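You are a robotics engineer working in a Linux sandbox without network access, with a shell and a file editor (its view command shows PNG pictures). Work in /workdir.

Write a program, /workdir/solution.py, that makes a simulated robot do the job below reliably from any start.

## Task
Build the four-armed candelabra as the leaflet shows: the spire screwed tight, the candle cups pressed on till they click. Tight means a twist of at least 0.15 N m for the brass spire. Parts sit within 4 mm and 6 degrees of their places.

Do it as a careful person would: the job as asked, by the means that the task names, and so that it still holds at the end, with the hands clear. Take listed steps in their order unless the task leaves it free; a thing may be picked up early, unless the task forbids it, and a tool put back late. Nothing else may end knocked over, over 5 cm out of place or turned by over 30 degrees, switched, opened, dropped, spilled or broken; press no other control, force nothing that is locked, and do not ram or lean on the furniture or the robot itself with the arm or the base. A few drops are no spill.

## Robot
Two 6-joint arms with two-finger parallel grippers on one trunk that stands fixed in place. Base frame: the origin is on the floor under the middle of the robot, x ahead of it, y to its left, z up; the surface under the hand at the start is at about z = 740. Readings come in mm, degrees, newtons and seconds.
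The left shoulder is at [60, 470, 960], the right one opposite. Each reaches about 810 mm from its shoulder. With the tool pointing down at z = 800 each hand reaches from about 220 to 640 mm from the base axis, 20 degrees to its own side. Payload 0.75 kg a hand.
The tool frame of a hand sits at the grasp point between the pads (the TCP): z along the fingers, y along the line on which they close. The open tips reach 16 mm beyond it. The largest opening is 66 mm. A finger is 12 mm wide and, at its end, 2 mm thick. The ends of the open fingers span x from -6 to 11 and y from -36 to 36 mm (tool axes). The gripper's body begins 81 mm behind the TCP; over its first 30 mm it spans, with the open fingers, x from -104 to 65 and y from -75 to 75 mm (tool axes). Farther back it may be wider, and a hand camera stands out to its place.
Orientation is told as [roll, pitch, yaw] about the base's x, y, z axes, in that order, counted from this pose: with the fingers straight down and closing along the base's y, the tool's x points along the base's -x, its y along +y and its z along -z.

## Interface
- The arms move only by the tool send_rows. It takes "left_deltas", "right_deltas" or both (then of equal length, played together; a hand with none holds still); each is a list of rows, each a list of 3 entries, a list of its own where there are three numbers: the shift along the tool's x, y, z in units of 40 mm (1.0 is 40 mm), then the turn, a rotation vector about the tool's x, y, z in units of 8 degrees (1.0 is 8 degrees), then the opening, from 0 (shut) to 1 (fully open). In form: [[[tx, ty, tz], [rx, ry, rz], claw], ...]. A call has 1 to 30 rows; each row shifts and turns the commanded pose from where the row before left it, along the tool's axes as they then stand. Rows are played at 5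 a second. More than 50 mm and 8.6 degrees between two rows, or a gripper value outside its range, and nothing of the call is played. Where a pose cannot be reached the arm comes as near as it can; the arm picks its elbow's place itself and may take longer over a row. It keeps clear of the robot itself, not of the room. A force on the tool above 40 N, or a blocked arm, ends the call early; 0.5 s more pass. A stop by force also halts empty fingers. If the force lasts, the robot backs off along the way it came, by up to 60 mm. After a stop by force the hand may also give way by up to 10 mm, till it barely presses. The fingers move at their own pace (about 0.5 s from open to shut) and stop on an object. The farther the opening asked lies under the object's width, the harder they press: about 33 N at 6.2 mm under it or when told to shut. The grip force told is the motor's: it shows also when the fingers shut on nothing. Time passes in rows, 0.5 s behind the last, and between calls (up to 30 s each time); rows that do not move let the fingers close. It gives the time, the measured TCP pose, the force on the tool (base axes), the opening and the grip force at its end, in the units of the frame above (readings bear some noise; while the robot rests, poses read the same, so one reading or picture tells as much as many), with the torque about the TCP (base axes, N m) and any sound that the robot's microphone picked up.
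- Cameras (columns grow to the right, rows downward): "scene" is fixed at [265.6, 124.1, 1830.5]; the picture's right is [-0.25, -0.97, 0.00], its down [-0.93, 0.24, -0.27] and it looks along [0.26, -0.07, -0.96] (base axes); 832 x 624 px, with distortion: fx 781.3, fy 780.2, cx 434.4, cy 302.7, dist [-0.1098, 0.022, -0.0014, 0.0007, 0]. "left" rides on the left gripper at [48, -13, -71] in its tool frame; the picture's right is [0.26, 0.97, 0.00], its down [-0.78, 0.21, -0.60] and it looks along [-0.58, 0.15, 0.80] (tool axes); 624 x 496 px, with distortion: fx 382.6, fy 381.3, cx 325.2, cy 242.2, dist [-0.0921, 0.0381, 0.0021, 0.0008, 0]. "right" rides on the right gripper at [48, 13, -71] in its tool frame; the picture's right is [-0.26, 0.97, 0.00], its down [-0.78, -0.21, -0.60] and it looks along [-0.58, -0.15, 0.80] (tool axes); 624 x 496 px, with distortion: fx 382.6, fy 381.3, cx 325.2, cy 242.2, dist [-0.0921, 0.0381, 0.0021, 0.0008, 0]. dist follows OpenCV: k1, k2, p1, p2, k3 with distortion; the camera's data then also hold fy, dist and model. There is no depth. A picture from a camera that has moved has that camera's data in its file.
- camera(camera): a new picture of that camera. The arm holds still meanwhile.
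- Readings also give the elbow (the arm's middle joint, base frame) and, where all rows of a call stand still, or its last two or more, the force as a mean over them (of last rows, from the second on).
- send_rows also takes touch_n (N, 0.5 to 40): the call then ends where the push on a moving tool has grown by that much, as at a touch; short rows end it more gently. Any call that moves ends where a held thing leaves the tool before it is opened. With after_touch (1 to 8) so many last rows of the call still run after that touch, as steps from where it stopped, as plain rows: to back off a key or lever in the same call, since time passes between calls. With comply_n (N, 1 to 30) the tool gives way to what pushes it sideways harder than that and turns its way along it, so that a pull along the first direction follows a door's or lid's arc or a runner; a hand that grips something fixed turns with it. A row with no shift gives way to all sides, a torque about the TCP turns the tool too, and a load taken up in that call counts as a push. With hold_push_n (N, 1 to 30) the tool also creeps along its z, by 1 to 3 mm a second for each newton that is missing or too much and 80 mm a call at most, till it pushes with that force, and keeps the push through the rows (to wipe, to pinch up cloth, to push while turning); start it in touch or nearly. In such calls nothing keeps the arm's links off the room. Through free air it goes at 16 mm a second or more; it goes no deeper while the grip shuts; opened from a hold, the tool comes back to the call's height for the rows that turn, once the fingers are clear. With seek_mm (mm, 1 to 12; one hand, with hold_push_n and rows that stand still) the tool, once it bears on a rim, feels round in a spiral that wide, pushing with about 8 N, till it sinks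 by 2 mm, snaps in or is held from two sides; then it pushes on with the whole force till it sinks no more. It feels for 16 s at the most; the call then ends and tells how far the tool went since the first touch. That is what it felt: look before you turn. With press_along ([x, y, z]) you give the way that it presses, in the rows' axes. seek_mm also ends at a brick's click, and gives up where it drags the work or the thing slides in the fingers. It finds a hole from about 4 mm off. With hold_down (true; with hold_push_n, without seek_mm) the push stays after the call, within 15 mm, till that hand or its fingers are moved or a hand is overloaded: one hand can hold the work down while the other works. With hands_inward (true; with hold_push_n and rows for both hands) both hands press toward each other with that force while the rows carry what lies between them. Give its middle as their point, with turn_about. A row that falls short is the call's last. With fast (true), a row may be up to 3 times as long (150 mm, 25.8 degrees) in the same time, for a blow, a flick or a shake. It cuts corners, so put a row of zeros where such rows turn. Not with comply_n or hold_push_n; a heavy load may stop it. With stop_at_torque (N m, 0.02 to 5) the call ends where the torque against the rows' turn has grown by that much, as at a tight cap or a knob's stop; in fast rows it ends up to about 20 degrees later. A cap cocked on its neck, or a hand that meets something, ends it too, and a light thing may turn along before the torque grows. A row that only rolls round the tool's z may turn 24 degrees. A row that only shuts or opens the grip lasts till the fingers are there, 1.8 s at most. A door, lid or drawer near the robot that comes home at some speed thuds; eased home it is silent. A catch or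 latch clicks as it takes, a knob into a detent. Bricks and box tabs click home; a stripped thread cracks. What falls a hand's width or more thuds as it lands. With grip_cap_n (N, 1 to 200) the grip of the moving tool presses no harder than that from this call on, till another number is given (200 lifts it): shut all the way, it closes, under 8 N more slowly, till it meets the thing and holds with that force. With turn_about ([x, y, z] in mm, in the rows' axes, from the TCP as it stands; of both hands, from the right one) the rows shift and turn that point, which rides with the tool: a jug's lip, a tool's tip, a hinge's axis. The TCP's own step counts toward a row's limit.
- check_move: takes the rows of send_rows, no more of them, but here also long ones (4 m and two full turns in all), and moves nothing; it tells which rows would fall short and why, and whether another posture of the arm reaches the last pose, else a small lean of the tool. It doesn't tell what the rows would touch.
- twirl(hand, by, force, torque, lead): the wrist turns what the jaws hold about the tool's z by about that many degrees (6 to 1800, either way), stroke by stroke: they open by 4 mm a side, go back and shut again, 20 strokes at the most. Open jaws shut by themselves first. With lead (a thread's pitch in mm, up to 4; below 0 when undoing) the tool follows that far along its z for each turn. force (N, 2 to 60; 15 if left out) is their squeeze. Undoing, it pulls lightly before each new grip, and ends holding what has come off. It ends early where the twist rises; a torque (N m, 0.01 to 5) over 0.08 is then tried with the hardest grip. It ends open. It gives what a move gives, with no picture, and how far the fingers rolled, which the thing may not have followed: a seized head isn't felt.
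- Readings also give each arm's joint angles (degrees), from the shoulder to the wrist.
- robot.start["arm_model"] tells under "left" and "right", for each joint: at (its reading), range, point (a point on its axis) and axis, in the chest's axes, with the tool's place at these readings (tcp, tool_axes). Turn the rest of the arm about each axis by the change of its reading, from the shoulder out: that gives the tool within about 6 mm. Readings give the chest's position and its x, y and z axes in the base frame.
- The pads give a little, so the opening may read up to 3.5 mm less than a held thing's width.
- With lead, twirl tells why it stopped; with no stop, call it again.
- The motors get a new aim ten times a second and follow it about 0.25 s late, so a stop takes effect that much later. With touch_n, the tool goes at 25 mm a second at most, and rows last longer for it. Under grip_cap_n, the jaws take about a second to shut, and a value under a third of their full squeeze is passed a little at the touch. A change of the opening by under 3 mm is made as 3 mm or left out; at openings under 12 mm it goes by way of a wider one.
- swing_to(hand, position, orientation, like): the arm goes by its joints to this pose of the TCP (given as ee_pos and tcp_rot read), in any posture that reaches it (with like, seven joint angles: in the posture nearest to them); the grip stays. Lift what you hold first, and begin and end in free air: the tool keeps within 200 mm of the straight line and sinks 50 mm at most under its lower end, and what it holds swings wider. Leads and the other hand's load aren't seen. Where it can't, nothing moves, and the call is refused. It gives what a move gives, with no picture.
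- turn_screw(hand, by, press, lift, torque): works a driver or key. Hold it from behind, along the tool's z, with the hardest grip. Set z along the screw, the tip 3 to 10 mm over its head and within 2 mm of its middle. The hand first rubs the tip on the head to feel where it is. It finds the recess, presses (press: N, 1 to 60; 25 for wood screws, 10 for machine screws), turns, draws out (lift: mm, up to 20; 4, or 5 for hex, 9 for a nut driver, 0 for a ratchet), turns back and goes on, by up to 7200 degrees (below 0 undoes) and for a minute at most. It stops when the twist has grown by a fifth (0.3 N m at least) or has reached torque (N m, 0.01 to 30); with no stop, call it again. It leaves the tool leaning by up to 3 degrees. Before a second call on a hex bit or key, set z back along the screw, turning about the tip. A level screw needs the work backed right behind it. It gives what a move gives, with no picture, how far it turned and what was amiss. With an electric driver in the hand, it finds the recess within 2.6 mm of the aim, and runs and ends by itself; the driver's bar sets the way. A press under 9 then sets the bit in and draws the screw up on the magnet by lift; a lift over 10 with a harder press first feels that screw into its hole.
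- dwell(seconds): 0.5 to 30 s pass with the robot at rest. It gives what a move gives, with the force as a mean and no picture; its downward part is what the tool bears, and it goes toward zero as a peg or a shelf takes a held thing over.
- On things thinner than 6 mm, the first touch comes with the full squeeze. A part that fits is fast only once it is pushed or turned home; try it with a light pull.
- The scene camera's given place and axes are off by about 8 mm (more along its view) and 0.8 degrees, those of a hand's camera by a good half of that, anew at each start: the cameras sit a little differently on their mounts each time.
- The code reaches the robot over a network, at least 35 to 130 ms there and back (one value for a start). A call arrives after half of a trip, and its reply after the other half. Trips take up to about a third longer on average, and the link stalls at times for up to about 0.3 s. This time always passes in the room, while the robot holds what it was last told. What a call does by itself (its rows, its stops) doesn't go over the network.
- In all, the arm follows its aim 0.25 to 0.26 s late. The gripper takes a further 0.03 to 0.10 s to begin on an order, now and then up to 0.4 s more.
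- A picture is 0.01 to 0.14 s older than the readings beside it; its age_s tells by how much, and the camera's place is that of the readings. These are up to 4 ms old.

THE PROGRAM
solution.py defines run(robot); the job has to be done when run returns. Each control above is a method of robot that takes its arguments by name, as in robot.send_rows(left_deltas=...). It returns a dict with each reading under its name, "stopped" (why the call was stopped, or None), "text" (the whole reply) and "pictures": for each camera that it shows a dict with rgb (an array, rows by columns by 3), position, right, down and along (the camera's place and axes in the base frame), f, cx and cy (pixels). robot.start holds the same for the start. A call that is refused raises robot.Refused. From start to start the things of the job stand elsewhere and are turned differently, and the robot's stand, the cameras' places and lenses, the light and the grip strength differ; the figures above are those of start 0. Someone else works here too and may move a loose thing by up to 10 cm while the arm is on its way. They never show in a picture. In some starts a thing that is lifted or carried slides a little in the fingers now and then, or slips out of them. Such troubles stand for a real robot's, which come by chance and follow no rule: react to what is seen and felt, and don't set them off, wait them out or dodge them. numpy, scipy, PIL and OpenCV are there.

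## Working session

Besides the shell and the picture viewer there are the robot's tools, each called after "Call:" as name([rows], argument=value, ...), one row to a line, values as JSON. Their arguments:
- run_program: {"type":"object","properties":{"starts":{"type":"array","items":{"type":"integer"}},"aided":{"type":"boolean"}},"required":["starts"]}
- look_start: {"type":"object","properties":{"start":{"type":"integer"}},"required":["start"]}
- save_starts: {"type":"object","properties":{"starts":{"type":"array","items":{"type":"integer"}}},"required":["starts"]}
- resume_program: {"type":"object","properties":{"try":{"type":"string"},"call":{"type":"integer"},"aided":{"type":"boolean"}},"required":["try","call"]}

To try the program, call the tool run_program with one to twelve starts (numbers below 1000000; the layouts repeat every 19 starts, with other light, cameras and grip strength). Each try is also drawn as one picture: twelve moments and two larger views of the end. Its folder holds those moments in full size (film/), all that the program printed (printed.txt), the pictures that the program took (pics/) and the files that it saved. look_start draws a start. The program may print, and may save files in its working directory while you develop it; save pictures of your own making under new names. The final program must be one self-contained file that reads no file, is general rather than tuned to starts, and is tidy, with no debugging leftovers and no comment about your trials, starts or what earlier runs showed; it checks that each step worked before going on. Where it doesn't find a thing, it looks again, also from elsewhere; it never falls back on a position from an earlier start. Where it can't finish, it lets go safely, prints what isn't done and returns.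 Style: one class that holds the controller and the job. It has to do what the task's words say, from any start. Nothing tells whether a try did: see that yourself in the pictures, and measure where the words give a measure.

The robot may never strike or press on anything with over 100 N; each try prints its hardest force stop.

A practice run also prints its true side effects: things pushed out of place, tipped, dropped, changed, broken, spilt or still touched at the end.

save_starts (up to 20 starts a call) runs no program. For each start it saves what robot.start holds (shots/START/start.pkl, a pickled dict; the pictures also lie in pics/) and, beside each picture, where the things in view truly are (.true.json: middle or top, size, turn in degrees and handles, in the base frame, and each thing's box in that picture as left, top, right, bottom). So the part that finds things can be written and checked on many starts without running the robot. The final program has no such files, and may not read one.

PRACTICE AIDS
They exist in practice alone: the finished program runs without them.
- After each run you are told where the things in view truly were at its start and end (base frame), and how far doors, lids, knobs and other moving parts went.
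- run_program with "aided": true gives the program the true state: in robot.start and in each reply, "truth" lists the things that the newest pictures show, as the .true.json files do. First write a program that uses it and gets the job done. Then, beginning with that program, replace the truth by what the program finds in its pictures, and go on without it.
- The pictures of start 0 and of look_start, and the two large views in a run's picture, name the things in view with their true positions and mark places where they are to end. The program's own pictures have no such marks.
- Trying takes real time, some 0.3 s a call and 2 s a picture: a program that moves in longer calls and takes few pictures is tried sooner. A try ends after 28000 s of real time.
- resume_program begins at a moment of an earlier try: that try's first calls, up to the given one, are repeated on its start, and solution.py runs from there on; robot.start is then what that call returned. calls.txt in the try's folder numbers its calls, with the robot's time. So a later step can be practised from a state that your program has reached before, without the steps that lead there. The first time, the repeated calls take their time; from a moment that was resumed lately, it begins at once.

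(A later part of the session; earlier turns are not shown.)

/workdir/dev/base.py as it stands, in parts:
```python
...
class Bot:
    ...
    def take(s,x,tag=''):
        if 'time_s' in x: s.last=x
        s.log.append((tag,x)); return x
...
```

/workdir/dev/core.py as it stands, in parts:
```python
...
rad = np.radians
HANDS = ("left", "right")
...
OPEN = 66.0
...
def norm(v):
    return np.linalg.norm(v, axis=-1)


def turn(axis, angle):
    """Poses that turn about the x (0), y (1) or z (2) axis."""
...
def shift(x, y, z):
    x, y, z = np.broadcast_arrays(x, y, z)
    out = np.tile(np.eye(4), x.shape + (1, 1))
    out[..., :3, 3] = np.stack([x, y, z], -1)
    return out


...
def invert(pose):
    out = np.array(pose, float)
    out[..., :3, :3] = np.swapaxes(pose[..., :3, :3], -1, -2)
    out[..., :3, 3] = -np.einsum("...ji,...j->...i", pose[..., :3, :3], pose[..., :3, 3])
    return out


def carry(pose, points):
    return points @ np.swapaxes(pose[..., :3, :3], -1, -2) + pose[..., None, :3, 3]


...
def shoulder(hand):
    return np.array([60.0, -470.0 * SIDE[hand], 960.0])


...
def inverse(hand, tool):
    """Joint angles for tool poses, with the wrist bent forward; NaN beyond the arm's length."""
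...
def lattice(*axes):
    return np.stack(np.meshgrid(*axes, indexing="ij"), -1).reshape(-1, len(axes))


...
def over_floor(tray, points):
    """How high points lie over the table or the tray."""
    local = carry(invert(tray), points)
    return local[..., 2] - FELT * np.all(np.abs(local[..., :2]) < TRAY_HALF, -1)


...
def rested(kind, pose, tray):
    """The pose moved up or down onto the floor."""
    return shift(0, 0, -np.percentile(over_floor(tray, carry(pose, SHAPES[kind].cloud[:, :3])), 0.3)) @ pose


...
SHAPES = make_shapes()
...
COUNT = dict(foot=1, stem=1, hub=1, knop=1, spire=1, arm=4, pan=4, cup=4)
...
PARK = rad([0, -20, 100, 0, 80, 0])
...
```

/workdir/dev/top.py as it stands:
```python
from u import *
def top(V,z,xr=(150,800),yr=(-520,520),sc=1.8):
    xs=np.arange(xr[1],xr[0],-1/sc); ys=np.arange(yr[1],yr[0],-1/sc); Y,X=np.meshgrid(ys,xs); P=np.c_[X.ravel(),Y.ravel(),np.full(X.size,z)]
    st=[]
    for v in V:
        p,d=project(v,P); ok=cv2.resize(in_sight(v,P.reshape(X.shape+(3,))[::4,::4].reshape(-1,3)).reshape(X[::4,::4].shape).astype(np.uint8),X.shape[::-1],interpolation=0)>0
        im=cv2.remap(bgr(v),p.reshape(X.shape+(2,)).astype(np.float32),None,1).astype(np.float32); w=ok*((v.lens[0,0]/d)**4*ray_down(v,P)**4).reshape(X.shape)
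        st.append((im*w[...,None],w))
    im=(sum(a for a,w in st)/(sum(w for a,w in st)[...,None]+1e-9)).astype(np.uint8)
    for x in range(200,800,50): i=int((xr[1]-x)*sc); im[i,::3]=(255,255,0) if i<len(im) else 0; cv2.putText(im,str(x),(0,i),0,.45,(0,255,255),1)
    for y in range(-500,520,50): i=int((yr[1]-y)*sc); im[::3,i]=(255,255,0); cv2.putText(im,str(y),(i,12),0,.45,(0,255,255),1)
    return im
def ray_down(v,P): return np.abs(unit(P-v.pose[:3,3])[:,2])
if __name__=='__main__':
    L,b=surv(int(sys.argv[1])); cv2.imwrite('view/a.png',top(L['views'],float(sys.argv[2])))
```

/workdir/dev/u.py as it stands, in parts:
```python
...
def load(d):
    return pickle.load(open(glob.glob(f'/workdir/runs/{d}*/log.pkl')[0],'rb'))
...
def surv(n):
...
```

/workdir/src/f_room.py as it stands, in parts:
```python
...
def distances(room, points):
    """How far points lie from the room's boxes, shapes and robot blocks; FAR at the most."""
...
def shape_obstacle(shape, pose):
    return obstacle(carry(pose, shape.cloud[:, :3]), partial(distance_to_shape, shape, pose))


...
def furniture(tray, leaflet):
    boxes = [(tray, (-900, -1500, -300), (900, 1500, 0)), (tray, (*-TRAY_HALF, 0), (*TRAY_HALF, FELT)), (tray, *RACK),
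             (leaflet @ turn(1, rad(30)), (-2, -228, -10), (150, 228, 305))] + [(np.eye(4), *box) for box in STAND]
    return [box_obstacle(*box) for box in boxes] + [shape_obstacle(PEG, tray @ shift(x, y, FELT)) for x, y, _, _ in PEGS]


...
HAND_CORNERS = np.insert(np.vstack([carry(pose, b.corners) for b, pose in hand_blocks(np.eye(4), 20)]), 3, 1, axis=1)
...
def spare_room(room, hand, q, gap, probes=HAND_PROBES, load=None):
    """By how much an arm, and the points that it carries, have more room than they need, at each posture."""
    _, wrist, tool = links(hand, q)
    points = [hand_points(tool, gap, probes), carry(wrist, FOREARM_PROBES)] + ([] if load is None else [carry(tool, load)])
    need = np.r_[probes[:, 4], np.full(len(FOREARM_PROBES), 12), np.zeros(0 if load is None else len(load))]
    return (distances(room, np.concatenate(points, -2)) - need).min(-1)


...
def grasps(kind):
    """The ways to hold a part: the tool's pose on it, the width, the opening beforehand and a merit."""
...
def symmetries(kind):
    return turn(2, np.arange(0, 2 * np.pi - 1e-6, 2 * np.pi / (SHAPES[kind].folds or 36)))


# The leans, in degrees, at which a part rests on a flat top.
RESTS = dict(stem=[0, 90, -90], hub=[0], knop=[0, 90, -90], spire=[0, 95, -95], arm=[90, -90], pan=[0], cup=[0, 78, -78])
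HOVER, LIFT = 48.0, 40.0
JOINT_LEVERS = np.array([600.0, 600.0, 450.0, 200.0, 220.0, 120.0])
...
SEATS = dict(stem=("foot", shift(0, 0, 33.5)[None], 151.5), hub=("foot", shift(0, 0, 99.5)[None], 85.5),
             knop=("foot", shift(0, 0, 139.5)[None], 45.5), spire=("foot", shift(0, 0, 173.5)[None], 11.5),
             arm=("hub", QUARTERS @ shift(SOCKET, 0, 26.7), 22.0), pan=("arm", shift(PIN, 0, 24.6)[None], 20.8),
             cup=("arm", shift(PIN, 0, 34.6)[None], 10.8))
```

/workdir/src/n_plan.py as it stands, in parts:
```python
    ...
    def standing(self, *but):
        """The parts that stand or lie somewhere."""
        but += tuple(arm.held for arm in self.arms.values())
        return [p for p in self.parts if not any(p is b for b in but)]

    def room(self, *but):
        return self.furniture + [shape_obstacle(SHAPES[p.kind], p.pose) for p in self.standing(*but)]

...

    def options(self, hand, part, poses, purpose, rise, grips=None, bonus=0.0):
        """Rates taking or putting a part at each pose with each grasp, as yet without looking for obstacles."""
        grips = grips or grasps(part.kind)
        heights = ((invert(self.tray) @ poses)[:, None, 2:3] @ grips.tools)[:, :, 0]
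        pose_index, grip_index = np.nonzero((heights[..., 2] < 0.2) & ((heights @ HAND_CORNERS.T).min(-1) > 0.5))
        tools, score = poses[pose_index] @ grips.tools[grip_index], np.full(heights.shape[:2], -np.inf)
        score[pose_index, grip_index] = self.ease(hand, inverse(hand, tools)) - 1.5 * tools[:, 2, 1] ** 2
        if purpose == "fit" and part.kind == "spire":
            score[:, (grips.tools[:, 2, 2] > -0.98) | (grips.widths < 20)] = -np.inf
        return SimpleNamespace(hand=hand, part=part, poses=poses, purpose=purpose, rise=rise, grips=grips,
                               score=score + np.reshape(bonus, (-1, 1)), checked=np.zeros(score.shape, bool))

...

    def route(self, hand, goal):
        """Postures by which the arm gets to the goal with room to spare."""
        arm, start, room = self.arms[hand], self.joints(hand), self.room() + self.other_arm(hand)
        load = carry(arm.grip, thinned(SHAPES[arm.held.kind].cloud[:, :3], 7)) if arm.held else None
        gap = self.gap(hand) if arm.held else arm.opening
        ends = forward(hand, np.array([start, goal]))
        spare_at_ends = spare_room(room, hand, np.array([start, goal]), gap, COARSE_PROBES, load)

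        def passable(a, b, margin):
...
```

```bash
cd /workdir && for f in dev/u.py dev/f2.py dev/p1.py dev/harness.py dev/mk.sh dev/exp4.py dev/f3.py dev/show.py; do echo "### $f"; cat $f; done; ls surv view
```

```text
### dev/u.py
import os; os.environ["OPENBLAS_NUM_THREADS"]="1"
import sys,pickle,time,json,glob; sys.path.insert(0,'/workdir/dev')
from core import *
from sheet import sheet
np.set_printoptions(precision=1, suppress=True, linewidth=200)
def load(d):
    return pickle.load(open(glob.glob(f'/workdir/runs/{d}*/log.pkl')[0],'rb'))
def bgr(v): return np.ascontiguousarray(v.rgb[...,::-1])
def builder(L):
    b=CandelabraBuilder.__new__(CandelabraBuilder); b.arms=L['arms']; b.scene_errors=L['scene']; b.screens=[]; b.casts={c:colour_cast([v for v in L['views'][:19] if v.camera==c]) for c in ('scene',)+HANDS}; return b
def oldviews(run,b):
    out={}
    for f in sorted(glob.glob(f'/workdir/runs/{run}/pics/*.png')):
        j=json.load(open(f[:-4]+'.json')); cam=f[:-4].split('_')[-1]
        if cam=='scene': continue
        told=told_camera_pose(j); T=told@invert(b.arms[cam].mount)
        qs=[inverse(cam,T,s) for s in (1,-1)]
        v=SimpleNamespace(camera=cam,rgb=cv2.imread(f)[...,::-1].copy(),lens=np.array([[j['f'],0,j['cx']],[0,j['fy'],j['cy']],[0,0,1.]]),dist=np.array(j['dist'],float),told=told,motors={cam:qs[0],OTHER[cam]:PARK},gaps={h:66 for h in HANDS},maps=None,qs=qs)
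        out[int(os.path.basename(f)[:3])]=b.locate(v)
    return out
def ortho(v,frame,xr,yr,sc=8,grid=5):
    """picture resampled on the frame's x-z plane"""
    xs=np.arange(xr[0],xr[1],1/sc); zs=np.arange(yr[1],yr[0],-1/sc)
    X,Z=np.meshgrid(xs,zs); p,_=project(v,carry(frame,np.c_[X.ravel(),0*X.ravel(),Z.ravel()]))
    im=cv2.remap(bgr(v),p.reshape(X.shape+(2,)).astype(np.float32),None,cv2.INTER_CUBIC); o=im.copy()
    for x in range(int(np.ceil(xr[0]/grid))*grid,int(xr[1]),grid):
        i=int((x-xr[0])*sc); o[:,i]=(255,0,0) if x%10 else (0,0,255)
        if x%10==0: cv2.putText(im,str(x),(i-8,12),0,.4,(0,0,0),1); cv2.putText(o,str(x),(i-8,12),0,.4,(0,0,0),1)
    for z in range(int(np.ceil(yr[0]/grid))*grid+grid,int(yr[1]),grid):
        i=int((yr[1]-z)*sc); o[i]=(255,0,0) if z%10 else (0,0,255)
        if z%10==0: cv2.putText(im,str(z),(0,i),0,.4,(0,0,0),1); cv2.putText(o,str(z),(0,i),0,.4,(0,0,0),1)
    return cv2.addWeighted(im,.65,o,.35,0)
def ray(v,px):
    return unit(np.c_[undistort(v,px),np.ones(len(px))]@v.pose[:3,:3].T)
def onplane(v,px,z):
    r=ray(v,np.array(px,float)); e=v.pose[:3,3]; return e+r*((np.asarray(z)-e[2])/r[:,2])[:,None]
def loadb(d):
    L=load(d); b=builder(L)
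    for v in L['views']: v.maps=[]; b.locate(v)
    return L,b
def overlay(v,items,size=300,pad=1.15,cover=None,whole=False):
    """items: (shape,pose); crop round the first"""
    sh,T=items[0]; c,d=project(v,carry(T,sh.middle[None])); r=sh.reach*v.lens[0,0]/d[0]*pad if not isinstance(pad,tuple) else 0
    if isinstance(pad,tuple): c,d=project(v,carry(T,np.array([pad[:3]],float))); r=pad[3]*v.lens[0,0]/d[0]
    s=size/2/r; M=np.array([[s,0,size/2-s*c[0,0]],[0,s,size/2-s*c[0,1]]]); sz=(size,size)
    if whole: s=whole; M=np.array([[s,0,(s-1)/2],[0,s,(s-1)/2]],float); sz=(int(v.rgb.shape[1]*s),int(v.rgb.shape[0]*s))
    im=cv2.warpAffine(bgr(v),M,sz,flags=cv2.INTER_CUBIC)
    for sh,T in items:
        P,A,O=outline(sh,carry(invert(T),v.pose[None,:3,3])[0],int(max(150,size*.9)) if not isinstance(pad,tuple) else 5000); P=carry(T,P); ok=in_sight(v,P,cover)
        for p,o in zip(project(v,P[ok])[0]@M[:,:2].T+M[:,2],O[ok]): cv2.circle(im,(int(p[0]*16),int(p[1]*16)),14,(0,0,255) if o else (255,0,255),-1,cv2.LINE_AA,4)
    return im
def seen_share(v,sh,T): return in_sight(v,carry(T,sh.cloud[::7,:3])).mean()
KIND={'candelabra foot':'foot','baluster stem':'stem','four-way hub':'hub','copper knop':'knop','brass spire':'spire','scroll arm':'arm','drip pan':'pan','candle cup':'cup'}
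def surv(n):
    L=pickle.load(open(f'/workdir/surv/{n}.pkl','rb')); b=builder(L)
    for v in L['views']: v.maps=[]; b.locate(v)
    T=[]
    for v in L['views']:
        for t in (v.truth or []):
            if not any(norm(np.subtract(t['centre'],o['centre']))<5 for o in T): T.append(t)
    L['truth']=T
    return L,b
### dev/f2.py
from u import *
def detect(V,marks):
    tr=find_tray(V); lf=find_leaflet(marks); vol=metal_volume(V,TABLE_LOW,TABLE_HIGH)
    cells=np.argwhere(vol!=0); P=TABLE_LOW+cells*CELL; a=carry(invert(lf),P); c=carry(invert(tr.pose),P)
    bad=((a[:,0]>.57*a[:,2]-4)&(np.abs(a[:,1])<230))|(c[:,2]<np.where((np.abs(c[:,:2])<TRAY_HALF).all(1),FELT,0)-1)
    vol[tuple(cells[bad].T)]=0
    return find_parts(V,COUNT,vol,TABLE_LOW,[],tr.pose),tr,lf
if __name__=='__main__':
  for n in map(int,sys.argv[1:]):
    L,b=surv(n); V=L['views']; t=time.time(); out,tr,lf=detect(V,L['marks']); s=f'{n} {time.time()-t:.0f}s n={len(out)} '
    f=[r for r in out if r.kind=='knop']; off=carry(f[0].pose,SHAPES['knop'].middle[None])[0]-[t['centre'] for t in L['truth'] if 'knop' in t['name']][0]; s+=str(off)
    for r in sorted(out,key=lambda r:list(COUNT).index(r.kind)):
        c=carry(r.pose,SHAPES[r.kind].middle[None])[0]; d=min([norm(c-off-t['centre']) for t in L['truth'] if KIND.get(t['name'])==r.kind]+[99])
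        s+=f' {r.kind[:2]}{r.merit*100:.0f}'+(f'!{d:.0f}' if d>5 else '')+('v' if r.pose[2,2]<-.7 else '')+(f"y{(np.degrees(np.arctan2(r.pose[1,0],r.pose[0,0]))-[t['yaw'] for t in L['truth'] if 'foot' in t['name']][0]+45)%90-45:.0f}" if r.kind=='foot' else '')
    print(s,flush=True); pickle.dump(([(r.kind,r.pose) for r in out],tr.pose,lf),open(f'surv/{n}_det.pkl','wb'))
### dev/p1.py
from u import *
def world(n):
    L,b=surv(n); D,tr,lf=pickle.load(open(f'surv/{n}_det.pkl','rb'))
    b.tray,b.furniture=tr,furniture(tr,lf); b.parts=[SimpleNamespace(kind=k,pose=T,host=None) for k,T in D]; b.chance=np.random.default_rng(0)
    b.reply={h+'_finger_gap':66 for h in HANDS}; b.sample_views={v.camera:v for v in L['views']}
    for h in HANDS: b.arms[h].q=PARK.copy()
    return b
def tilt(T): return np.degrees(np.arccos(-T[2,2]))
if __name__=='__main__':
  site=eval(sys.argv[1])
  for n in map(int,sys.argv[2:]):
    b=world(n); b.site=shift(*site,b.floor_at(np.array(site,float)))@turn(2,rad(45)); s=f'{n}: '; t=time.time(); placed=[]
    for kind in ('foot','stem','hub','knop','spire')+('arm',)*4+('pan',)*4+('cup',)*4:
        if kind=='foot': seats=[(None,b.site)]; rise=30
        else:
            hk,S,L=SEATS[kind]; rise=L+10
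            seats=[(h,h.pose@x) for h in placed if h.kind==hk for x in S if not any(p.kind==kind and norm(p.pose[:3,3]-(h.pose@x)[:3,3])<5 for p in placed)]
        goals=np.concatenate([T@symmetries(kind) for h,T in seats])
        cand=[p for p in b.parts if p.kind==kind and not any(p is x for x in placed)]; s+=' '+kind[:2]+':'; part=None
        for step in range(4):
            plans=[(b.plan_move(p,goals,rise),p) for p in ([part] if part else cand)]; plans=[x for x in plans if x[0]]
            if not plans: s+='NONE'; part=part or cand[0]; part.pose=seats[0][1]; break
            m,part=max(plans,key=lambda x:x[0].score); put=m.tables[1]; g=put.grips.tools[m.grip]; T0=m.tables[0].poses[m.poses[0]]@g; part.pose=put.poses[m.poses[1]]
            s+=f'{put.hand[0].upper()}{tilt(T0)/10:.0f}{tilt(part.pose@g)/10:.0f}'+(f'({m.score:.0f})' if m.score<(-1.5 if put.purpose=='fit' else -4) else '')
            if put.purpose=='fit': break
            s+='>'
        placed.append(part)
    print(s,f'{time.time()-t:.0f}s',flush=True)
### dev/harness.py


import pickle, time, os, traceback
np.set_printoptions(precision=2, suppress=True, linewidth=200)
cv2.setNumThreads(1)
class Tap:
    def __init__(s,r): s.r=r; s.last={}
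    def __getattr__(s,k): return getattr(s.r,k)
    def camera(s,**a): s.last=s.r.camera(**a); return s.last
class Dev(CandelabraBuilder):
    def __init__(self, robot):
        self.all_views=[]; self.calls=[]; self.t0=time.time(); self.ncall=0
        self.tap=Tap(robot); super().__init__(self.tap)
    def call(self, control, **a):
        r=super().call(control, **a); self.ncall+=1
        self.calls.append((control,{k:v for k,v in a.items() if 'deltas' not in k},{k:v for k,v in r.items() if k not in('pictures','text','truth')},{h:(x.q,x.command) for h,x in self.arms.items()}))
        if r['stopped']: print('   STOP',control,r['stopped'])
        if 'sound' in r['text'] or 'hear' in r['text']: print('   SOUND',[l for l in r['text'].split('\n') if 'sound' in l or 'hear' in l])
        return r
    def snap(self, camera):
        v=super().snap(camera); v.truth=self.tap.last.get('truth'); v.n=len(self.all_views); v.ncall=self.ncall; self.all_views.append(v); return v
    def dump(self, name='log.pkl'):
        for v in self.all_views: v.maps=[]; v.blocks=None
        pickle.dump(dict(start=self.robot.start,views=self.all_views,calls=self.calls,arms=self.arms,scene=self.scene_errors),open(name,'wb'))
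### dev/mk.sh
#!/bin/bash
cd /workdir; cat src/[a-y]_*.py > dev/core.py
if [ -n "$1" ]; then (echo 'import os; os.environ["OPENBLAS_NUM_THREADS"]="1"'; cat dev/core.py dev/harness.py "$@") > solution.py; else cat dev/core.py src/z_run.py > solution.py; fi
python3 -m py_compile solution.py
### dev/exp4.py
Dev.setup=lambda self: None
def run(robot):
    b=Dev(robot)
    try:
        b.sweep('left',[PARK]); b.sweep('right',[PARK]); b.snap('scene')
        for h in HANDS:
            for q in SURVEY: b.sweep(h,[q]); b.snap(h)
            b.sweep(h,[PARK])
    finally: b.dump()
### dev/f3.py
from top import *
ims=[]
for n in map(int,sys.argv[1:]):
    L,b=surv(n); V=L['views']; D,tr,lf=pickle.load(open(f'surv/{n}_det.pkl','rb')); sc=.85
    im=top(V,760,(190,800),(-540,540),sc)
    for k,T in D:
        c=carry(T,SHAPES[k].middle[None])[0]; cv2.circle(im,(int((540-c[1])*sc),int((800-c[0])*sc)),4,(0,0,255),-1)
    cv2.putText(im,str(n),(20,480),0,1,(255,255,255),2); ims.append(im)
sheet('view/a.png',2,1,ims,gamma=.8)
### dev/show.py
from u import *
n=int(sys.argv[1]); L,b=surv(n); V=L['views']; D,tr,lf=pickle.load(open(f'surv/{n}_det.pkl','rb')); ims=[]
for k,T in D:
    if k in sys.argv[2].split(','): ims+=[overlay(v,[(SHAPES[k],T)],300,1.4) for v in best_views(V,SHAPES[k],T,6)]
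sheet('view/a.png',6,1,ims,gamma=1)
surv:
19.pkl
19_det.pkl
20.pkl
20_det.pkl
21.pkl
21_det.pkl
22.pkl
22_det.pkl
23.pkl
23_det.pkl
24.pkl
24_det.pkl
25.pkl
25_det.pkl
26.pkl
26_det.pkl
27.pkl
27_det.pkl
28.pkl
28_det.pkl
29.pkl
29_det.pkl
30.pkl
30_det.pkl
31.pkl
31_det.pkl
32.pkl
32_det.pkl
33.pkl
33_det.pkl
34.pkl
34_det.pkl
35.pkl
35_det.pkl
36.pkl
36_det.pkl
37.pkl
37_det.pkl

view:
a.png
b.png
m.png
m0.png
m1.png
m2.png
m3.png
m4.png
```

View /workdir/start0/pics/000_scene.png

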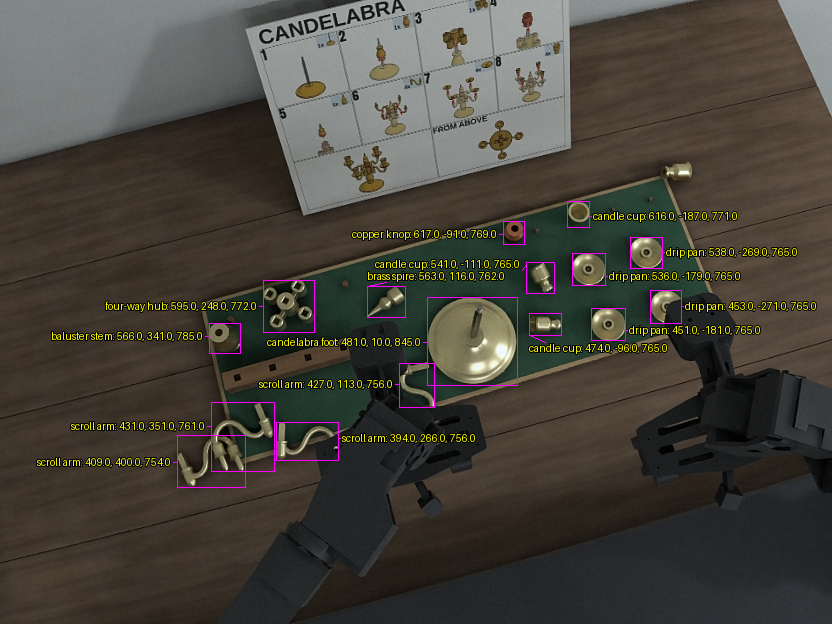

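```bash
cd /workdir && python3 - <<'EOF'
s=open('src/n_plan.py').read()
a=s.index('    def options(self'); b=s.index('    def route(self')
new='''    def options(self, hand, kind, poses, grips, rise, seat=False):
        """Rates taking or putting a part at each pose, in each of its like turns and with each grasp.

        Obstacles are left for check, which is only asked about the options that matter."""
        poses = poses[:, None] @ symmetries(kind)
        heights = ((invert(self.tray) @ poses)[:, :, None, 2:3] @ grips.tools)[..., 0, :]
        likely = (heights[..., 2] < 0.2) & (np.abs(heights[..., 1]) < 0.75) & ((heights @ HAND_CORNERS.T).min(-1) > 0.5)
        pose, spin, grip = np.nonzero(likely)
        tools, score = poses[pose, spin] @ grips.tools[grip], np.full(likely.shape, -np.inf)
        score[likely] = self.ease(hand, inverse(hand, tools)) - (0.5 if seat else 1.5) * tools[:, 2, 1] ** 2
        return SimpleNamespace(hand=hand, poses=poses, grips=grips, rise=rise, seat=seat, score=score, best=score.max(1),
                               checked=np.zeros(score.shape, bool))

    def check(self, table, entry, room):
        """Lowers the score of one option by how tight its way in and out is."""
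        hand, grips, (pose, spin, grip) = table.hand, table.grips, entry
        tool = table.poses[pose, spin] @ grips.tools[grip]
        up = shift(0, 0, np.linspace(0, table.rise, int(table.rise / 16) + 2)[1:]) @ tool
        q = inverse(hand, np.concatenate([tool @ shift(0, 0, -np.array([0, 8, 22, HOVER])), up]))
        ease, spare = self.ease(hand, q), np.inf
        if ease.min() == -np.inf or np.abs(np.diff(q[np.r_[3:-1:-1, 4:len(q)]], axis=0)).max() > 0.5:
            spare = -1
        for postures, gap in [(q[:1], grips.openings[grip]), (q[1:4], grips.openings[grip]), (q[4:], grips.widths[grip]),
                              (q[3:4], grips.openings[grip] if table.seat else OPEN)]:
            spare = spare if spare < 0 else min(spare, spare_room(room, hand, postures, gap).min())
        table.score[entry] -= np.exp(-spare / 3) + 0.5 * (ease[0] - ease.min()) if spare >= 0 else np.inf
        table.checked[entry], table.best[pose, grip] = True, table.score[pose, :, grip].max()

    def best_moves(self, takes, goals, rests, room, least):
        """The best chain of moves from a take, by way of rests, to a goal; None if none scores above the least.

        Each argument holds one table for each hand. Returns the chain's score and its first move."""
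        merits = takes[0].grips.merits
        while True:
            holding, resting = [np.array([t.best.max(0) for t in goals])], []
            for _ in range(2 if rests else 0):
                at_rest = np.array([t.best for t in rests])
                resting.append(np.max(at_rest + (merits + holding[-1])[:, None], (0, 2)) - REGRASP)
                holding.append(np.maximum(holding[-1], np.max(at_rest + resting[-1][:, None], 1)))
            total = np.array([t.best[0] for t in takes]) + merits + holding[-1]
            if total.max() <= least:
                return None
            hand, grip = np.unravel_index(total.argmax(), total.shape)
            chain = [(takes[hand], 0, grip)]
            for level in range(len(resting), 0, -1):
                if holding[level][hand, grip] > holding[level - 1][hand, grip]:
                    rest = np.argmax(at_rest[hand, :, grip] + resting[level - 1])
                    chain.append((rests[hand], rest, grip))
                    onward = at_rest[:, rest] + merits + holding[level - 1]
                    hand, grip = np.unravel_index(onward.argmax(), onward.shape)
                    chain.append((rests[hand], rest, grip))
            chain.append((goals[hand], goals[hand].best[:, grip].argmax(), grip))
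            chain = [(table, (pose, table.score[pose, :, grip].argmax(), grip)) for table, pose, grip in chain]
            if all(table.checked[entry] for table, entry in chain):
                (take, (_, spin, grip)), (put, (goal, put_spin, _)) = chain[:2]
                return SimpleNamespace(score=total.max(), hand=take.hand, start=take.poses[0, spin], grasp=take.grips.tools[grip],
                                       width=take.grips.widths[grip], opening=take.grips.openings[grip],
                                       end=put.poses[goal, put_spin], goal=goal if len(chain) == 2 else None)
            for table, entry in chain:
                if not table.checked[entry]:
                    self.check(table, entry, room)

    def floor_at(self, points):
        return self.tray[2, 3] - (points[..., :2] - self.tray[:2, 3]) @ self.tray[:2, 2]

    def rests(self, part):
        """Poses in which a part can wait on free places of the table."""
        shape, spots = SHAPES[part.kind], lattice(np.arange(260, 380, 15.0), np.arange(-440, 441, 20.0), [0])
        spots[:, 2] = self.floor_at(spots)
        others = [shape_obstacle(SHAPES[p.kind], p.pose) for p in self.standing(part)] + self.furniture[1:]
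        ring = turn(2, np.arange(12) * np.pi / 6)[:, :3, 0] * shape.reach * 0.8
        free = distances(others, spots[:, None] + np.vstack([ring, [0, 0, 0]]) + [0, 0, 8]).min(1) > 14
        spots = spots[free & (norm(spots[:, :2] - self.site[:2, 3]) > 100 + shape.reach)]
        spots = np.unique([spots[norm(spots[:, :2] - wish).argmin()] for wish in WAITING_PLACES], axis=0)
        turns = [turn(2, yaw) @ turn(int(part.kind != "arm"), rad(lean)) @ shift(*-shape.middle)
                 for lean in RESTS[part.kind] for yaw in rad(np.arange(0, 360, 15) if lean else np.arange(0, 90, 15)[:1 + 2 * shape.folds])]
        return np.array([rested(part.kind, shift(*spot) @ t, self.tray) for spot in spots for t in turns])

    def plan_move(self, part, goals, rise, room, least=-12.0, regrasp=True):
        """The first move of the best way to bring a part to one of the goals; None if there is no way."""
        grips = grasps(part.kind)
        takes = [self.options(hand, part.kind, part.pose[None], grips, LIFT) for hand in HANDS]
        fits = [self.options(hand, part.kind, goals, grips, rise, True) for hand in HANDS]
        move = self.best_moves(takes, fits, [], room, least)
        least = move.score if move else least
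        if regrasp and least < -REGRASP and self.best_moves(takes, takes, [], room, -30):
            poses = self.rests(part)
            rests = [self.options(hand, part.kind, poses, grips, LIFT) for hand in HANDS]
            move = self.best_moves(takes, fits, rests, room, least) or move
        return move

'''
open('src/n_plan.py','w').write(s[:a]+new+s[b:])
s=open('src/f_room.py').read()
s=s.replace('''RESTS = dict(stem=[0, 90, -90], hub=[0], knop=[0, 90, -90], spire=[0, 95, -95], arm=[90, -90], pan=[0], cup=[0, 78, -78])
HOVER, LIFT = 48.0, 40.0''','''RESTS = dict(foot=[0], stem=[0, 90], hub=[0], knop=[0, 90], spire=[0, 95], arm=[90, -90], pan=[0], cup=[0, 78])
WAITING_PLACES = [(290, 120), (290, -170), (330, 290), (330, -300)]
HOVER, LIFT, REGRASP = 48.0, 40.0, 2.0''')
open('src/f_room.py','w').write(s)
EOF
cat > dev/p1.py <<'EOF'
from u import *
def world(n):
    L,b=surv(n); D,tr,lf=pickle.load(open(f'surv/{n}_det.pkl','rb'))
    b.tray,b.furniture=tr,furniture(tr,lf); b.parts=[SimpleNamespace(kind=k,pose=T,host=None) for k,T in D]; b.chance=np.random.default_rng(0)
    b.reply={h+'_finger_gap':66 for h in HANDS}; b.sample_views={v.camera:v for v in L['views']}
    for h in HANDS: b.arms[h].q=PARK.copy()
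    return b
def tilt(T): return np.degrees(np.arccos(-T[2,2]))
if __name__=='__main__':
  site=eval(sys.argv[1])
  for n in map(int,sys.argv[2:]):
    b=world(n); b.site=shift(*site[:2],b.floor_at(np.array(site[:2],float)))@turn(2,rad(site[2])); s=f'{n}: '; t=time.time(); placed=[]; tot=0
    for kind in ('foot','stem','hub','knop','spire')+('arm',)*4+('pan',)*4+('cup',)*4:
        if kind=='foot': seats=[(None,b.site)]; rise=30
        else:
            hk,S,L=SEATS[kind]; rise=L+10
            seats=[(h,h.pose@x) for h in placed if h.kind==hk for x in S if not any(p.kind==kind and norm(p.pose[:3,3]-(h.pose@x)[:3,3])<5 for p in placed)]
        goals=np.array([T for h,T in seats])
        cand=[p for p in b.parts if p.kind==kind and not any(p is x for x in placed)]; s+=' '+(kind[:2]+':' if len(cand)==COUNT[kind] else ''); part=None
        for step in range(4):
            m=None
            for rg in (False,True):
              for p in ([part] if step else cand):
                x=b.plan_move(p,goals,rise,b.room(p),m.score if m else -12,rg)
                if x: m,part=x,p
            if not m: s+='NONE'; part=part or cand[0]; part.pose=seats[0][1]; break
            part.pose=m.end
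            s+=f'{m.hand[0].upper()}{tilt(m.start@m.grasp)/10:.0f}{tilt(m.end@m.grasp)/10:.0f}'+(f'({-m.score:.0f})' if m.score<(-1.5 if m.goal is not None else -4.5) else '')
            if not step: tot+=m.score
            if m.goal is not None: break
            s+='>'
        placed.append(part)
    print(s,f'{time.time()-t:.0f}s {tot:.0f}',flush=True)
EOF
dev/mk.sh dev/exp4.py; (timeout 500 python3 dev/p1.py 315,-40,16 19 20 21 22 & timeout 500 python3 dev/p1.py 315,-40,16 23 24 30 33; wait)
```

```text
23:  fo:R56 st:L66 hu:L55 kn:L22 sp:L210 ar:L11 L33 R27 NONE pa:R11 R11 R22 R11 cu:L35 R410(2) R24>R44 NONE 44s 2
19:  fo:R77 st:L66 hu:L55 kn:R33 sp:L37 ar:L37 L44>L45 NONE NONE pa:R00 R11 R22 R22 cu:R33 R08 R55 R11>R53 56s 3
24:  fo:R77 st:L66 hu:L55 kn:L22 sp:NONE ar:L11 L22 NONE NONE pa:R11 R11 R11 R22 cu:R17 R44 R38 R24>R53 41s 5
30:  fo:R66 st:L45>L36 hu:L55 kn:R55 sp:NONE ar:L17 L53 R210(2) NONE pa:R11 R11 R22 R22 cu:R17 R33 R44 R44(5)>R44 41s -1
20:  fo:R77 st:L17 hu:L55 kn:R44 sp:R54>R010 ar:L00 L28 NONE NONE pa:R00 R11 R22 R11 cu:R17 R18 R33>R44 L44>L44 70s 1
33:  fo:R88 st:L34>L36 hu:L55 kn:R44 sp:R46 ar:L11 L11 L17 NONE pa:R11 R11 R22 R22 cu:R16 R08 R19 R42>R53 39s 1
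21:  fo:R77 st:L66 hu:L65 kn:L11 sp:L28 ar:L11 L33 NONE NONE pa:R11 R11 R22 R11 cu:R53 R26 R44 L44>L44 40s 5
22:  fo:R88 st:L55 hu:L22 kn:L22 sp:L37 ar:L33 L12>R27 NONE NONE pa:R11 R11 R22 R11 cu:R36 R210 R44>R44 NONE 43s 1
```

```bash
cd /workdir && cat > dev/p2.py <<'EOF'
from p1 import *
b=world(24); site=(315,-40,16); b.site=shift(*site[:2],b.floor_at(np.array(site[:2],float)))@turn(2,rad(site[2]))
def P(k): return [p for p in b.parts if p.kind==k]
P('foot')[0].pose=b.site
for k in ('stem','hub','knop','spire'): P(k)[0].pose=b.site@SEATS[k][1][0]
seats=P('hub')[0].pose@SEATS['arm'][1]
g=grasps('arm'); print(len(g.tools))
for part in P('arm'):
    room=b.room(part); print(part.pose[:3,3],part.pose[:3,2],part.pose[:3,0])
    for h in HANDS:
        t=b.options(h,'arm',part.pose[None],g,LIFT); n0=np.isfinite(t.score).sum()
        for e in np.argwhere(np.isfinite(t.score)): b.check(t,tuple(e),room)
        ok=np.isfinite(t.best[0]); print('  ',h,n0,ok.sum(), 'tilts',np.unique((np.degrees(np.arccos(-g.tools[ok,2,2]))).round()))
part=P('arm')[0]; room=b.room(part)
for h in HANDS:
    t=b.options(h,'arm',seats,g,32,True); t0=time.time()
    for i in range(4):
        E=np.argwhere(np.isfinite(t.score[i]))[::5]
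        for e in E: b.check(t,(i,)+tuple(e),room)
        print(h,i,len(E),sum(np.isfinite(t.score[i][tuple(e)]) for e in E),time.time()-t0)
EOF
python3 dev/p2.py
```

```text
3545
[406.7 161.9 754.3] [ 0.3 -0.9  0.1] [0.9 0.4 0.1]
   left 261 29 tilts [ 60.  70.  80.  90. 100. 110. 120. 130.]
   right 0 0 tilts []
[537.9 345.9 759.2] [-0.7  0.7  0.1] [-0.7 -0.7 -0. ]
   left 384 24 tilts [30. 40. 50. 60. 70. 80. 90.]
   right 0 0 tilts []
[531.6 211.7 784.4] [-0.1  0.   1. ] [-1.   0.  -0.1]
   left 1398 1005 tilts [ 0. 10. 20. 30. 40. 50. 60. 70.]
   right 0 0 tilts []
[532.  261.9 784. ] [-0.1 -0.   1. ] [-1.   0.  -0.1]
   left 1437 1066 tilts [ 0. 10. 20. 30. 40. 50. 60. 70.]
   right 0 0 tilts []
left 0 228 77 0.23743176460266113
left 1 332 173 0.6463797092437744
left 2 291 45 0.872445821762085
left 3 137 0 0.9586443901062012
right 0 297 97 0.3319690227508545
right 1 302 58 0.6005291938781738
right 2 376 39 0.8698539733886719
right 3 377 197 1.332366943359375
```

```bash
cd /workdir && python3 - <<'EOF'
s=open('dev/p1.py').read()
s=s.replace('''        goals=np.array([T for h,T in seats])
''','''        seats=sorted(seats,key=lambda x:-norm(x[1][:3,3]-shoulder('left' if kind=='arm' else 'right')))[:1]
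        goals=np.array([T for h,T in seats])
''')
s=s.replace("if not m: s+='NONE'; part=part or cand[0]","if not m: s+='NONE'; tot-=15; part=part or cand[0]")
open('dev/p1.py','w').write(s)
EOF
(timeout 550 python3 dev/p1.py 295,0,0 19 20 21 22 23 24 25 26 >/tmp/a & timeout 550 python3 dev/p1.py 295,20,-10 19 20 21 22 23 24 25 26 >/tmp/b; wait); cat /tmp/a /tmp/b
```

```text
19:  fo:L88 st:L66 hu:L55 kn:R33 sp:L37 ar:R45>R54 L37 L44(6)>L19(2) NONE pa:R22 R22 R22 R11 cu:R33 R08 R55 R19 35s -17
20:  fo:L88 st:L26 hu:L55 kn:R44 sp:R54>R010 ar:L22 L28 NONE NONE pa:R22 R22 R22 R00 cu:R44 R17 R18 L44>L44 44s -28
21:  fo:R88 st:L66 hu:L65 kn:L11 sp:L28 ar:L22 L33 NONE NONE pa:R22 R22 R22 R00 cu:R53 R26 R44 L44>L44 30s -25
22:  fo:R99 st:L55 hu:L22 kn:L11 sp:L37 ar:L22 L33 NONE NONE pa:R22 R22 R22 R00 cu:R53 R210 R44>R44 NONE 28s -42
23:  fo:L67 st:L66 hu:L55 kn:L22 sp:L210 ar:L22 L22 L27 NONE pa:R22 R22 R22 R00 cu:L35 R410(2) R24>R44 NONE 28s -29
24:  fo:R88 st:L66 hu:L55 kn:L22 sp:NONE ar:L22 L22 NONE NONE pa:R22 R22 R22 R00 cu:R44 R08 R38 R24>R44 29s -40
25:  fo:R99 st:L46 hu:L55 kn:R55 sp:NONE ar:L22 L45 L27 NONE pa:R22 R22 R22 R00 cu:R33 R19 R53 NONE 22s -37
26:  fo:R88 st:L55 hu:L44 kn:L22 sp:R45 ar:L31(2) L17 NONE NONE pa:R22 R22 R22 R00 cu:R23 R08 R35 L44>L53 34s -29
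19:  fo:L88 st:L66 hu:L55 kn:R33 sp:L37 ar:L23>R45 L29(2) L44>L27 NONE pa:R33 R22 R22 R11 cu:R33 R08 R46 R19 37s -17
20:  fo:L88 st:L26 hu:L55 kn:R44 sp:R54>R010 ar:L11 L17 NONE NONE pa:R22 R22 R22 R11 cu:R26 R17 R18 L44>L44 44s -29
21:  fo:L88 st:L66 hu:L65 kn:L11 sp:L28 ar:L11 L33 NONE NONE pa:R22 R22 R22 R11 cu:R53 R26 R44 L44>L44 29s -25
22:  fo:R99 st:L55 hu:L22 kn:L11 sp:L37 ar:L11 L33 NONE NONE pa:R22 R22 R22 R00 cu:R53 R210 R44>R44 NONE 30s -42
23:  fo:L67 st:L66 hu:L55 kn:L22 sp:L210 ar:L22 L33 L17 NONE pa:R22 R22 R22 R00 cu:L35 R410(2) R24>R53 NONE 28s -29
24:  fo:R88 st:L66 hu:L55 kn:L22 sp:NONE ar:L11 L33 NONE NONE pa:R33 R22 R22 R00 cu:R44 R08 R38 R24>R44 29s -41
25:  fo:L66 st:L46 hu:L55 kn:R55 sp:NONE ar:L22 L45 L17 NONE pa:R22 R22 R22 R00 cu:R33 R19 R53 NONE 23s -37
26:  fo:R88 st:L55 hu:L44 kn:L22 sp:R45 ar:L31 L17 NONE NONE pa:R33 R22 R22 R11 cu:R23 R08 R35 L44>L53 33s -29
```

```bash
cd /workdir && cat > dev/p3.py <<'EOF'
from p1 import *
for n in map(int,sys.argv[1:]):
  b=world(n); b.parts=[p for p in b.parts if p.kind not in ('foot',)]; s=f'{n}:'
  for part in sorted(b.parts,key=lambda p:p.kind):
    if part.kind in('pan',): continue
    g=grasps(part.kind); room=b.room(part); c=[]
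    for h in HANDS:
        t=b.options(h,part.kind,part.pose[None],g,LIFT); n0=np.isfinite(t.score).sum()
        for e in np.argwhere(np.isfinite(t.score)):
            b.check(t,tuple(e),room)
            if np.isfinite(t.score[t.checked]).sum()>30: break
        c.append((int(n0),int(np.isfinite(t.score[t.checked]).sum())))
    if max(c[0][1],c[1][1])<10:
        m=carry(part.pose,SHAPES[part.kind].middle[None])[0]; low=over_floor(b.tray,carry(part.pose,SHAPES[part.kind].cloud[:,:3])).min()
        s+=f' {part.kind}{m.round().astype(int)} z{part.pose[2,2]:.1f} low{low:.1f} {c};'
  print(s,flush=True)
EOF
(python3 dev/p3.py $(seq 19 28) >/tmp/a & python3 dev/p3.py $(seq 29 37) > /tmp/b; wait); cat /tmp/a /tmp/b; python3 dev/f3.py 22 24 25 21
```

```text
19: arm[435 348 764] z-0.0 low2.7 [(374, 0), (0, 0)]; arm[413 397 757] z0.1 low1.2 [(380, 1), (0, 0)];
20:
21: cup[636  39 761] z0.2 low1.2 [(116, 2), (0, 0)];
22: cup[ 677 -141  754] z0.2 low0.5 [(0, 0), (34, 0)];
23: cup[619  20 760] z0.2 low0.7 [(108, 0), (15, 0)];
24: cup[ 691 -202  753] z0.2 low1.3 [(0, 0), (101, 4)]; spire[677  73 754] z0.1 low1.5 [(0, 0), (0, 0)];
25: arm[632 330 759] z-0.2 low1.3 [(63, 3), (0, 0)]; cup[625 -27 766] z0.2 low0.5 [(8, 0), (115, 0)]; spire[628  38 765] z-0.0 low0.3 [(100, 0), (0, 0)];
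26: cup[612  22 762] z0.2 low0.6 [(179, 0), (0, 0)];
27:
28:
29: arm[435 300 749] z0.2 low1.7 [(62, 1), (0, 0)]; cup[618  29 765] z0.2 low0.8 [(151, 0), (7, 0)];
30: cup[691 -93 756] z0.2 low1.4 [(0, 0), (14, 0)]; spire[668 -56 756] z0.0 low1.4 [(0, 0), (0, 0)];
31: knop[633  29 767] z1.0 low2.7 [(63, 6), (0, 0)];
32: cup[660  22 762] z-0.2 low0.6 [(27, 0), (0, 0)];
33: cup[ 735 -293  751] z-0.2 low-2.0 [(0, 0), (176, 4)]; spire[ 686 -194  745] z-0.1 low1.3 [(0, 0), (69, 1)];
34: arm[506 343 762] z0.2 low3.0 [(325, 4), (0, 0)];
35: arm[460  61 765] z0.2 low2.5 [(151, 2), (79, 5)];
36: knop[607  16 770] z1.0 low0.4 [(96, 9), (35, 4)];
37: cup[ 670 -210  756] z0.2 low-2.1 [(0, 0), (197, 0)];
```

View /workdir/view/a.png

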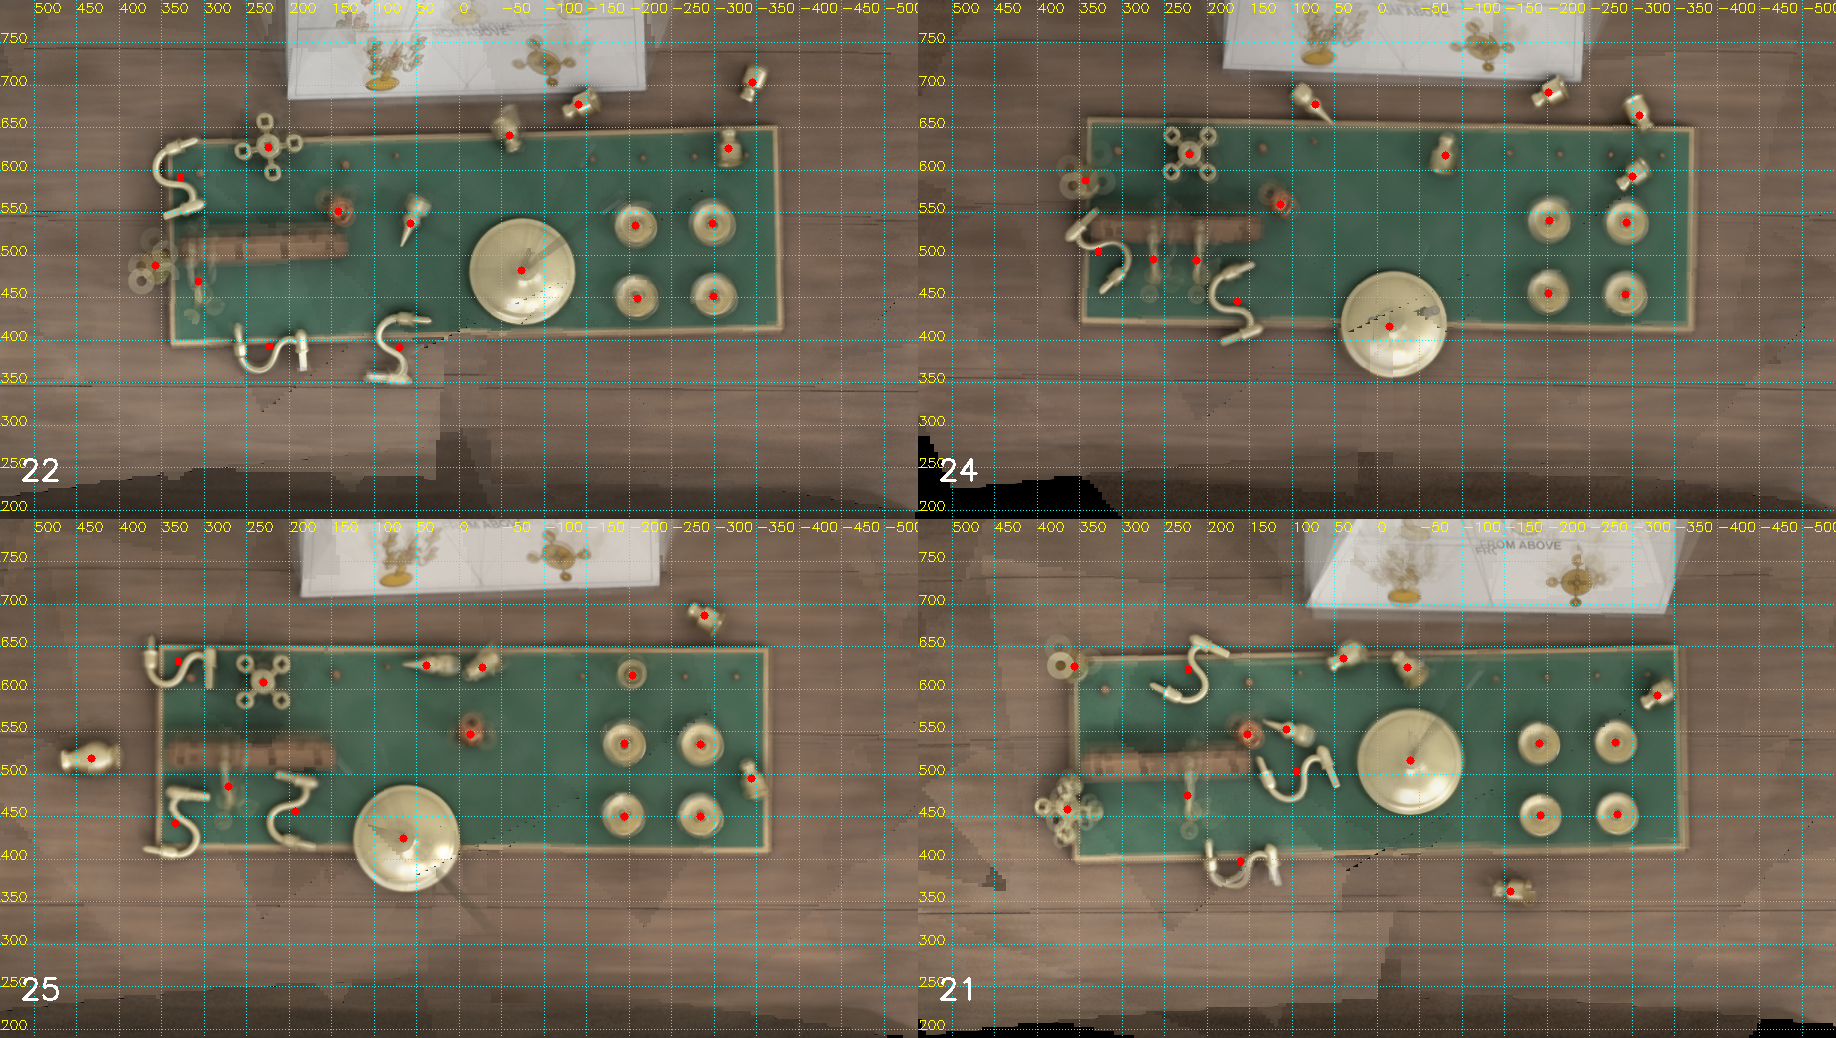

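```bash
cd /workdir && cat > dev/p2.py <<'EOF'
from p1 import *
site=eval(sys.argv[1])
b=world(22); b.site=shift(*site[:2],b.floor_at(np.array(site[:2],float)))@turn(2,rad(site[2]))
def P(k): return [p for p in b.parts if p.kind==k]
P('foot')[0].pose=b.site
for k in ('stem','hub','knop','spire'): P(k)[0].pose=b.site@SEATS[k][1][0]
seats=P('hub')[0].pose@SEATS['arm'][1]
g=grasps('arm')
for p,s in zip(P('arm'),seats): p.pose=s
part=P('arm')[0]; R=b.rests(part); room=b.room(part)
side=np.sign(g.tools[:,1,2])
ok={}
for h in HANDS:
    t=b.options(h,'arm',R,g,LIFT)
    for k in np.flatnonzero(np.isfinite(t.best).any(0)):
        for r in np.argsort(-t.best[:,k])[:2]:
            if np.isfinite(t.best[r,k]): b.check(t,(r,0,k),room)
    ok[h]=(np.isfinite(t.score)&t.checked).any((0,1)); print(h,'rest grips',ok[h].sum(),np.unique(R[:,:3,3].round(-2),axis=0).tolist()[:0],[ (int(a),int(c)) for a,c in zip(*np.unique(np.degrees(np.arccos(-g.tools[ok[h],2,2])).round(),return_counts=True))])
for h in HANDS:
  for i,part in enumerate(P('arm')):
    room=b.room(part); t=b.options(h,'arm',seats[i:i+1],g,32,True); n=[(np.isfinite(t.best[0])&ok[h]&(side==s)).sum() for s in (1,-1)]
    for k in np.flatnonzero(np.isfinite(t.best[0])&ok[h]): b.check(t,(0,0,k),room)
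    print(h,i,n,[((np.isfinite(t.best[0])&ok[h]&(side==s)).sum(),t.best[0][ok[h]&(side==s)].max().round(1)) for s in (1,-1)])
EOF
python3 dev/p2.py 295,0,0 | sed 's/np.int64//g;s/np.float64//g'; python3 dev/p2.py 330,60,35| sed 's/np.int64//g;s/np.float64//g'
```

```text
left rest grips 6 [] [(50, 1), (60, 2), (120, 1), (130, 2)]
right rest grips 7 [] [(50, 1), (60, 1), (100, 1), (120, 3), (130, 1)]
left 0 [(0), (1)] [((0), (-inf)), ((1), (-0.1))]
left 1 [(2), (1)] [((1), (-0.7)), ((0), (-inf))]
left 2 [(2), (0)] [((0), (-inf)), ((0), (-inf))]
left 3 [(2), (0)] [((0), (-inf)), ((0), (-inf))]
right 0 [(0), (0)] [((0), (-inf)), ((0), (-inf))]
right 1 [(0), (2)] [((0), (-inf)), ((0), (-inf))]
right 2 [(0), (2)] [((0), (-inf)), ((0), (-inf))]
right 3 [(0), (2)] [((0), (-inf)), ((1), (-0.6))]
left rest grips 17 [] [(50, 1), (60, 3), (70, 2), (80, 2), (100, 2), (110, 3), (120, 2), (130, 2)]
right rest grips 29 [] [(50, 2), (60, 2), (70, 3), (80, 2), (90, 7), (100, 4), (110, 3), (120, 4), (130, 2)]
left 0 [(0), (3)] [((0), (-inf)), ((3), (-0.5))]
left 1 [(6), (4)] [((6), (-0.1)), ((0), (-inf))]
left 2 [(5), (0)] [((0), (-inf)), ((0), (-inf))]
left 3 [(0), (0)] [((0), (-inf)), ((0), (-inf))]
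right 0 [(0), (0)] [((0), (-inf)), ((0), (-inf))]
right 1 [(0), (9)] [((0), (-inf)), ((0), (-inf))]
right 2 [(0), (9)] [((0), (-inf)), ((9), (-0.0))]
right 3 [(9), (0)] [((0), (-inf)), ((0), (-inf))]
```

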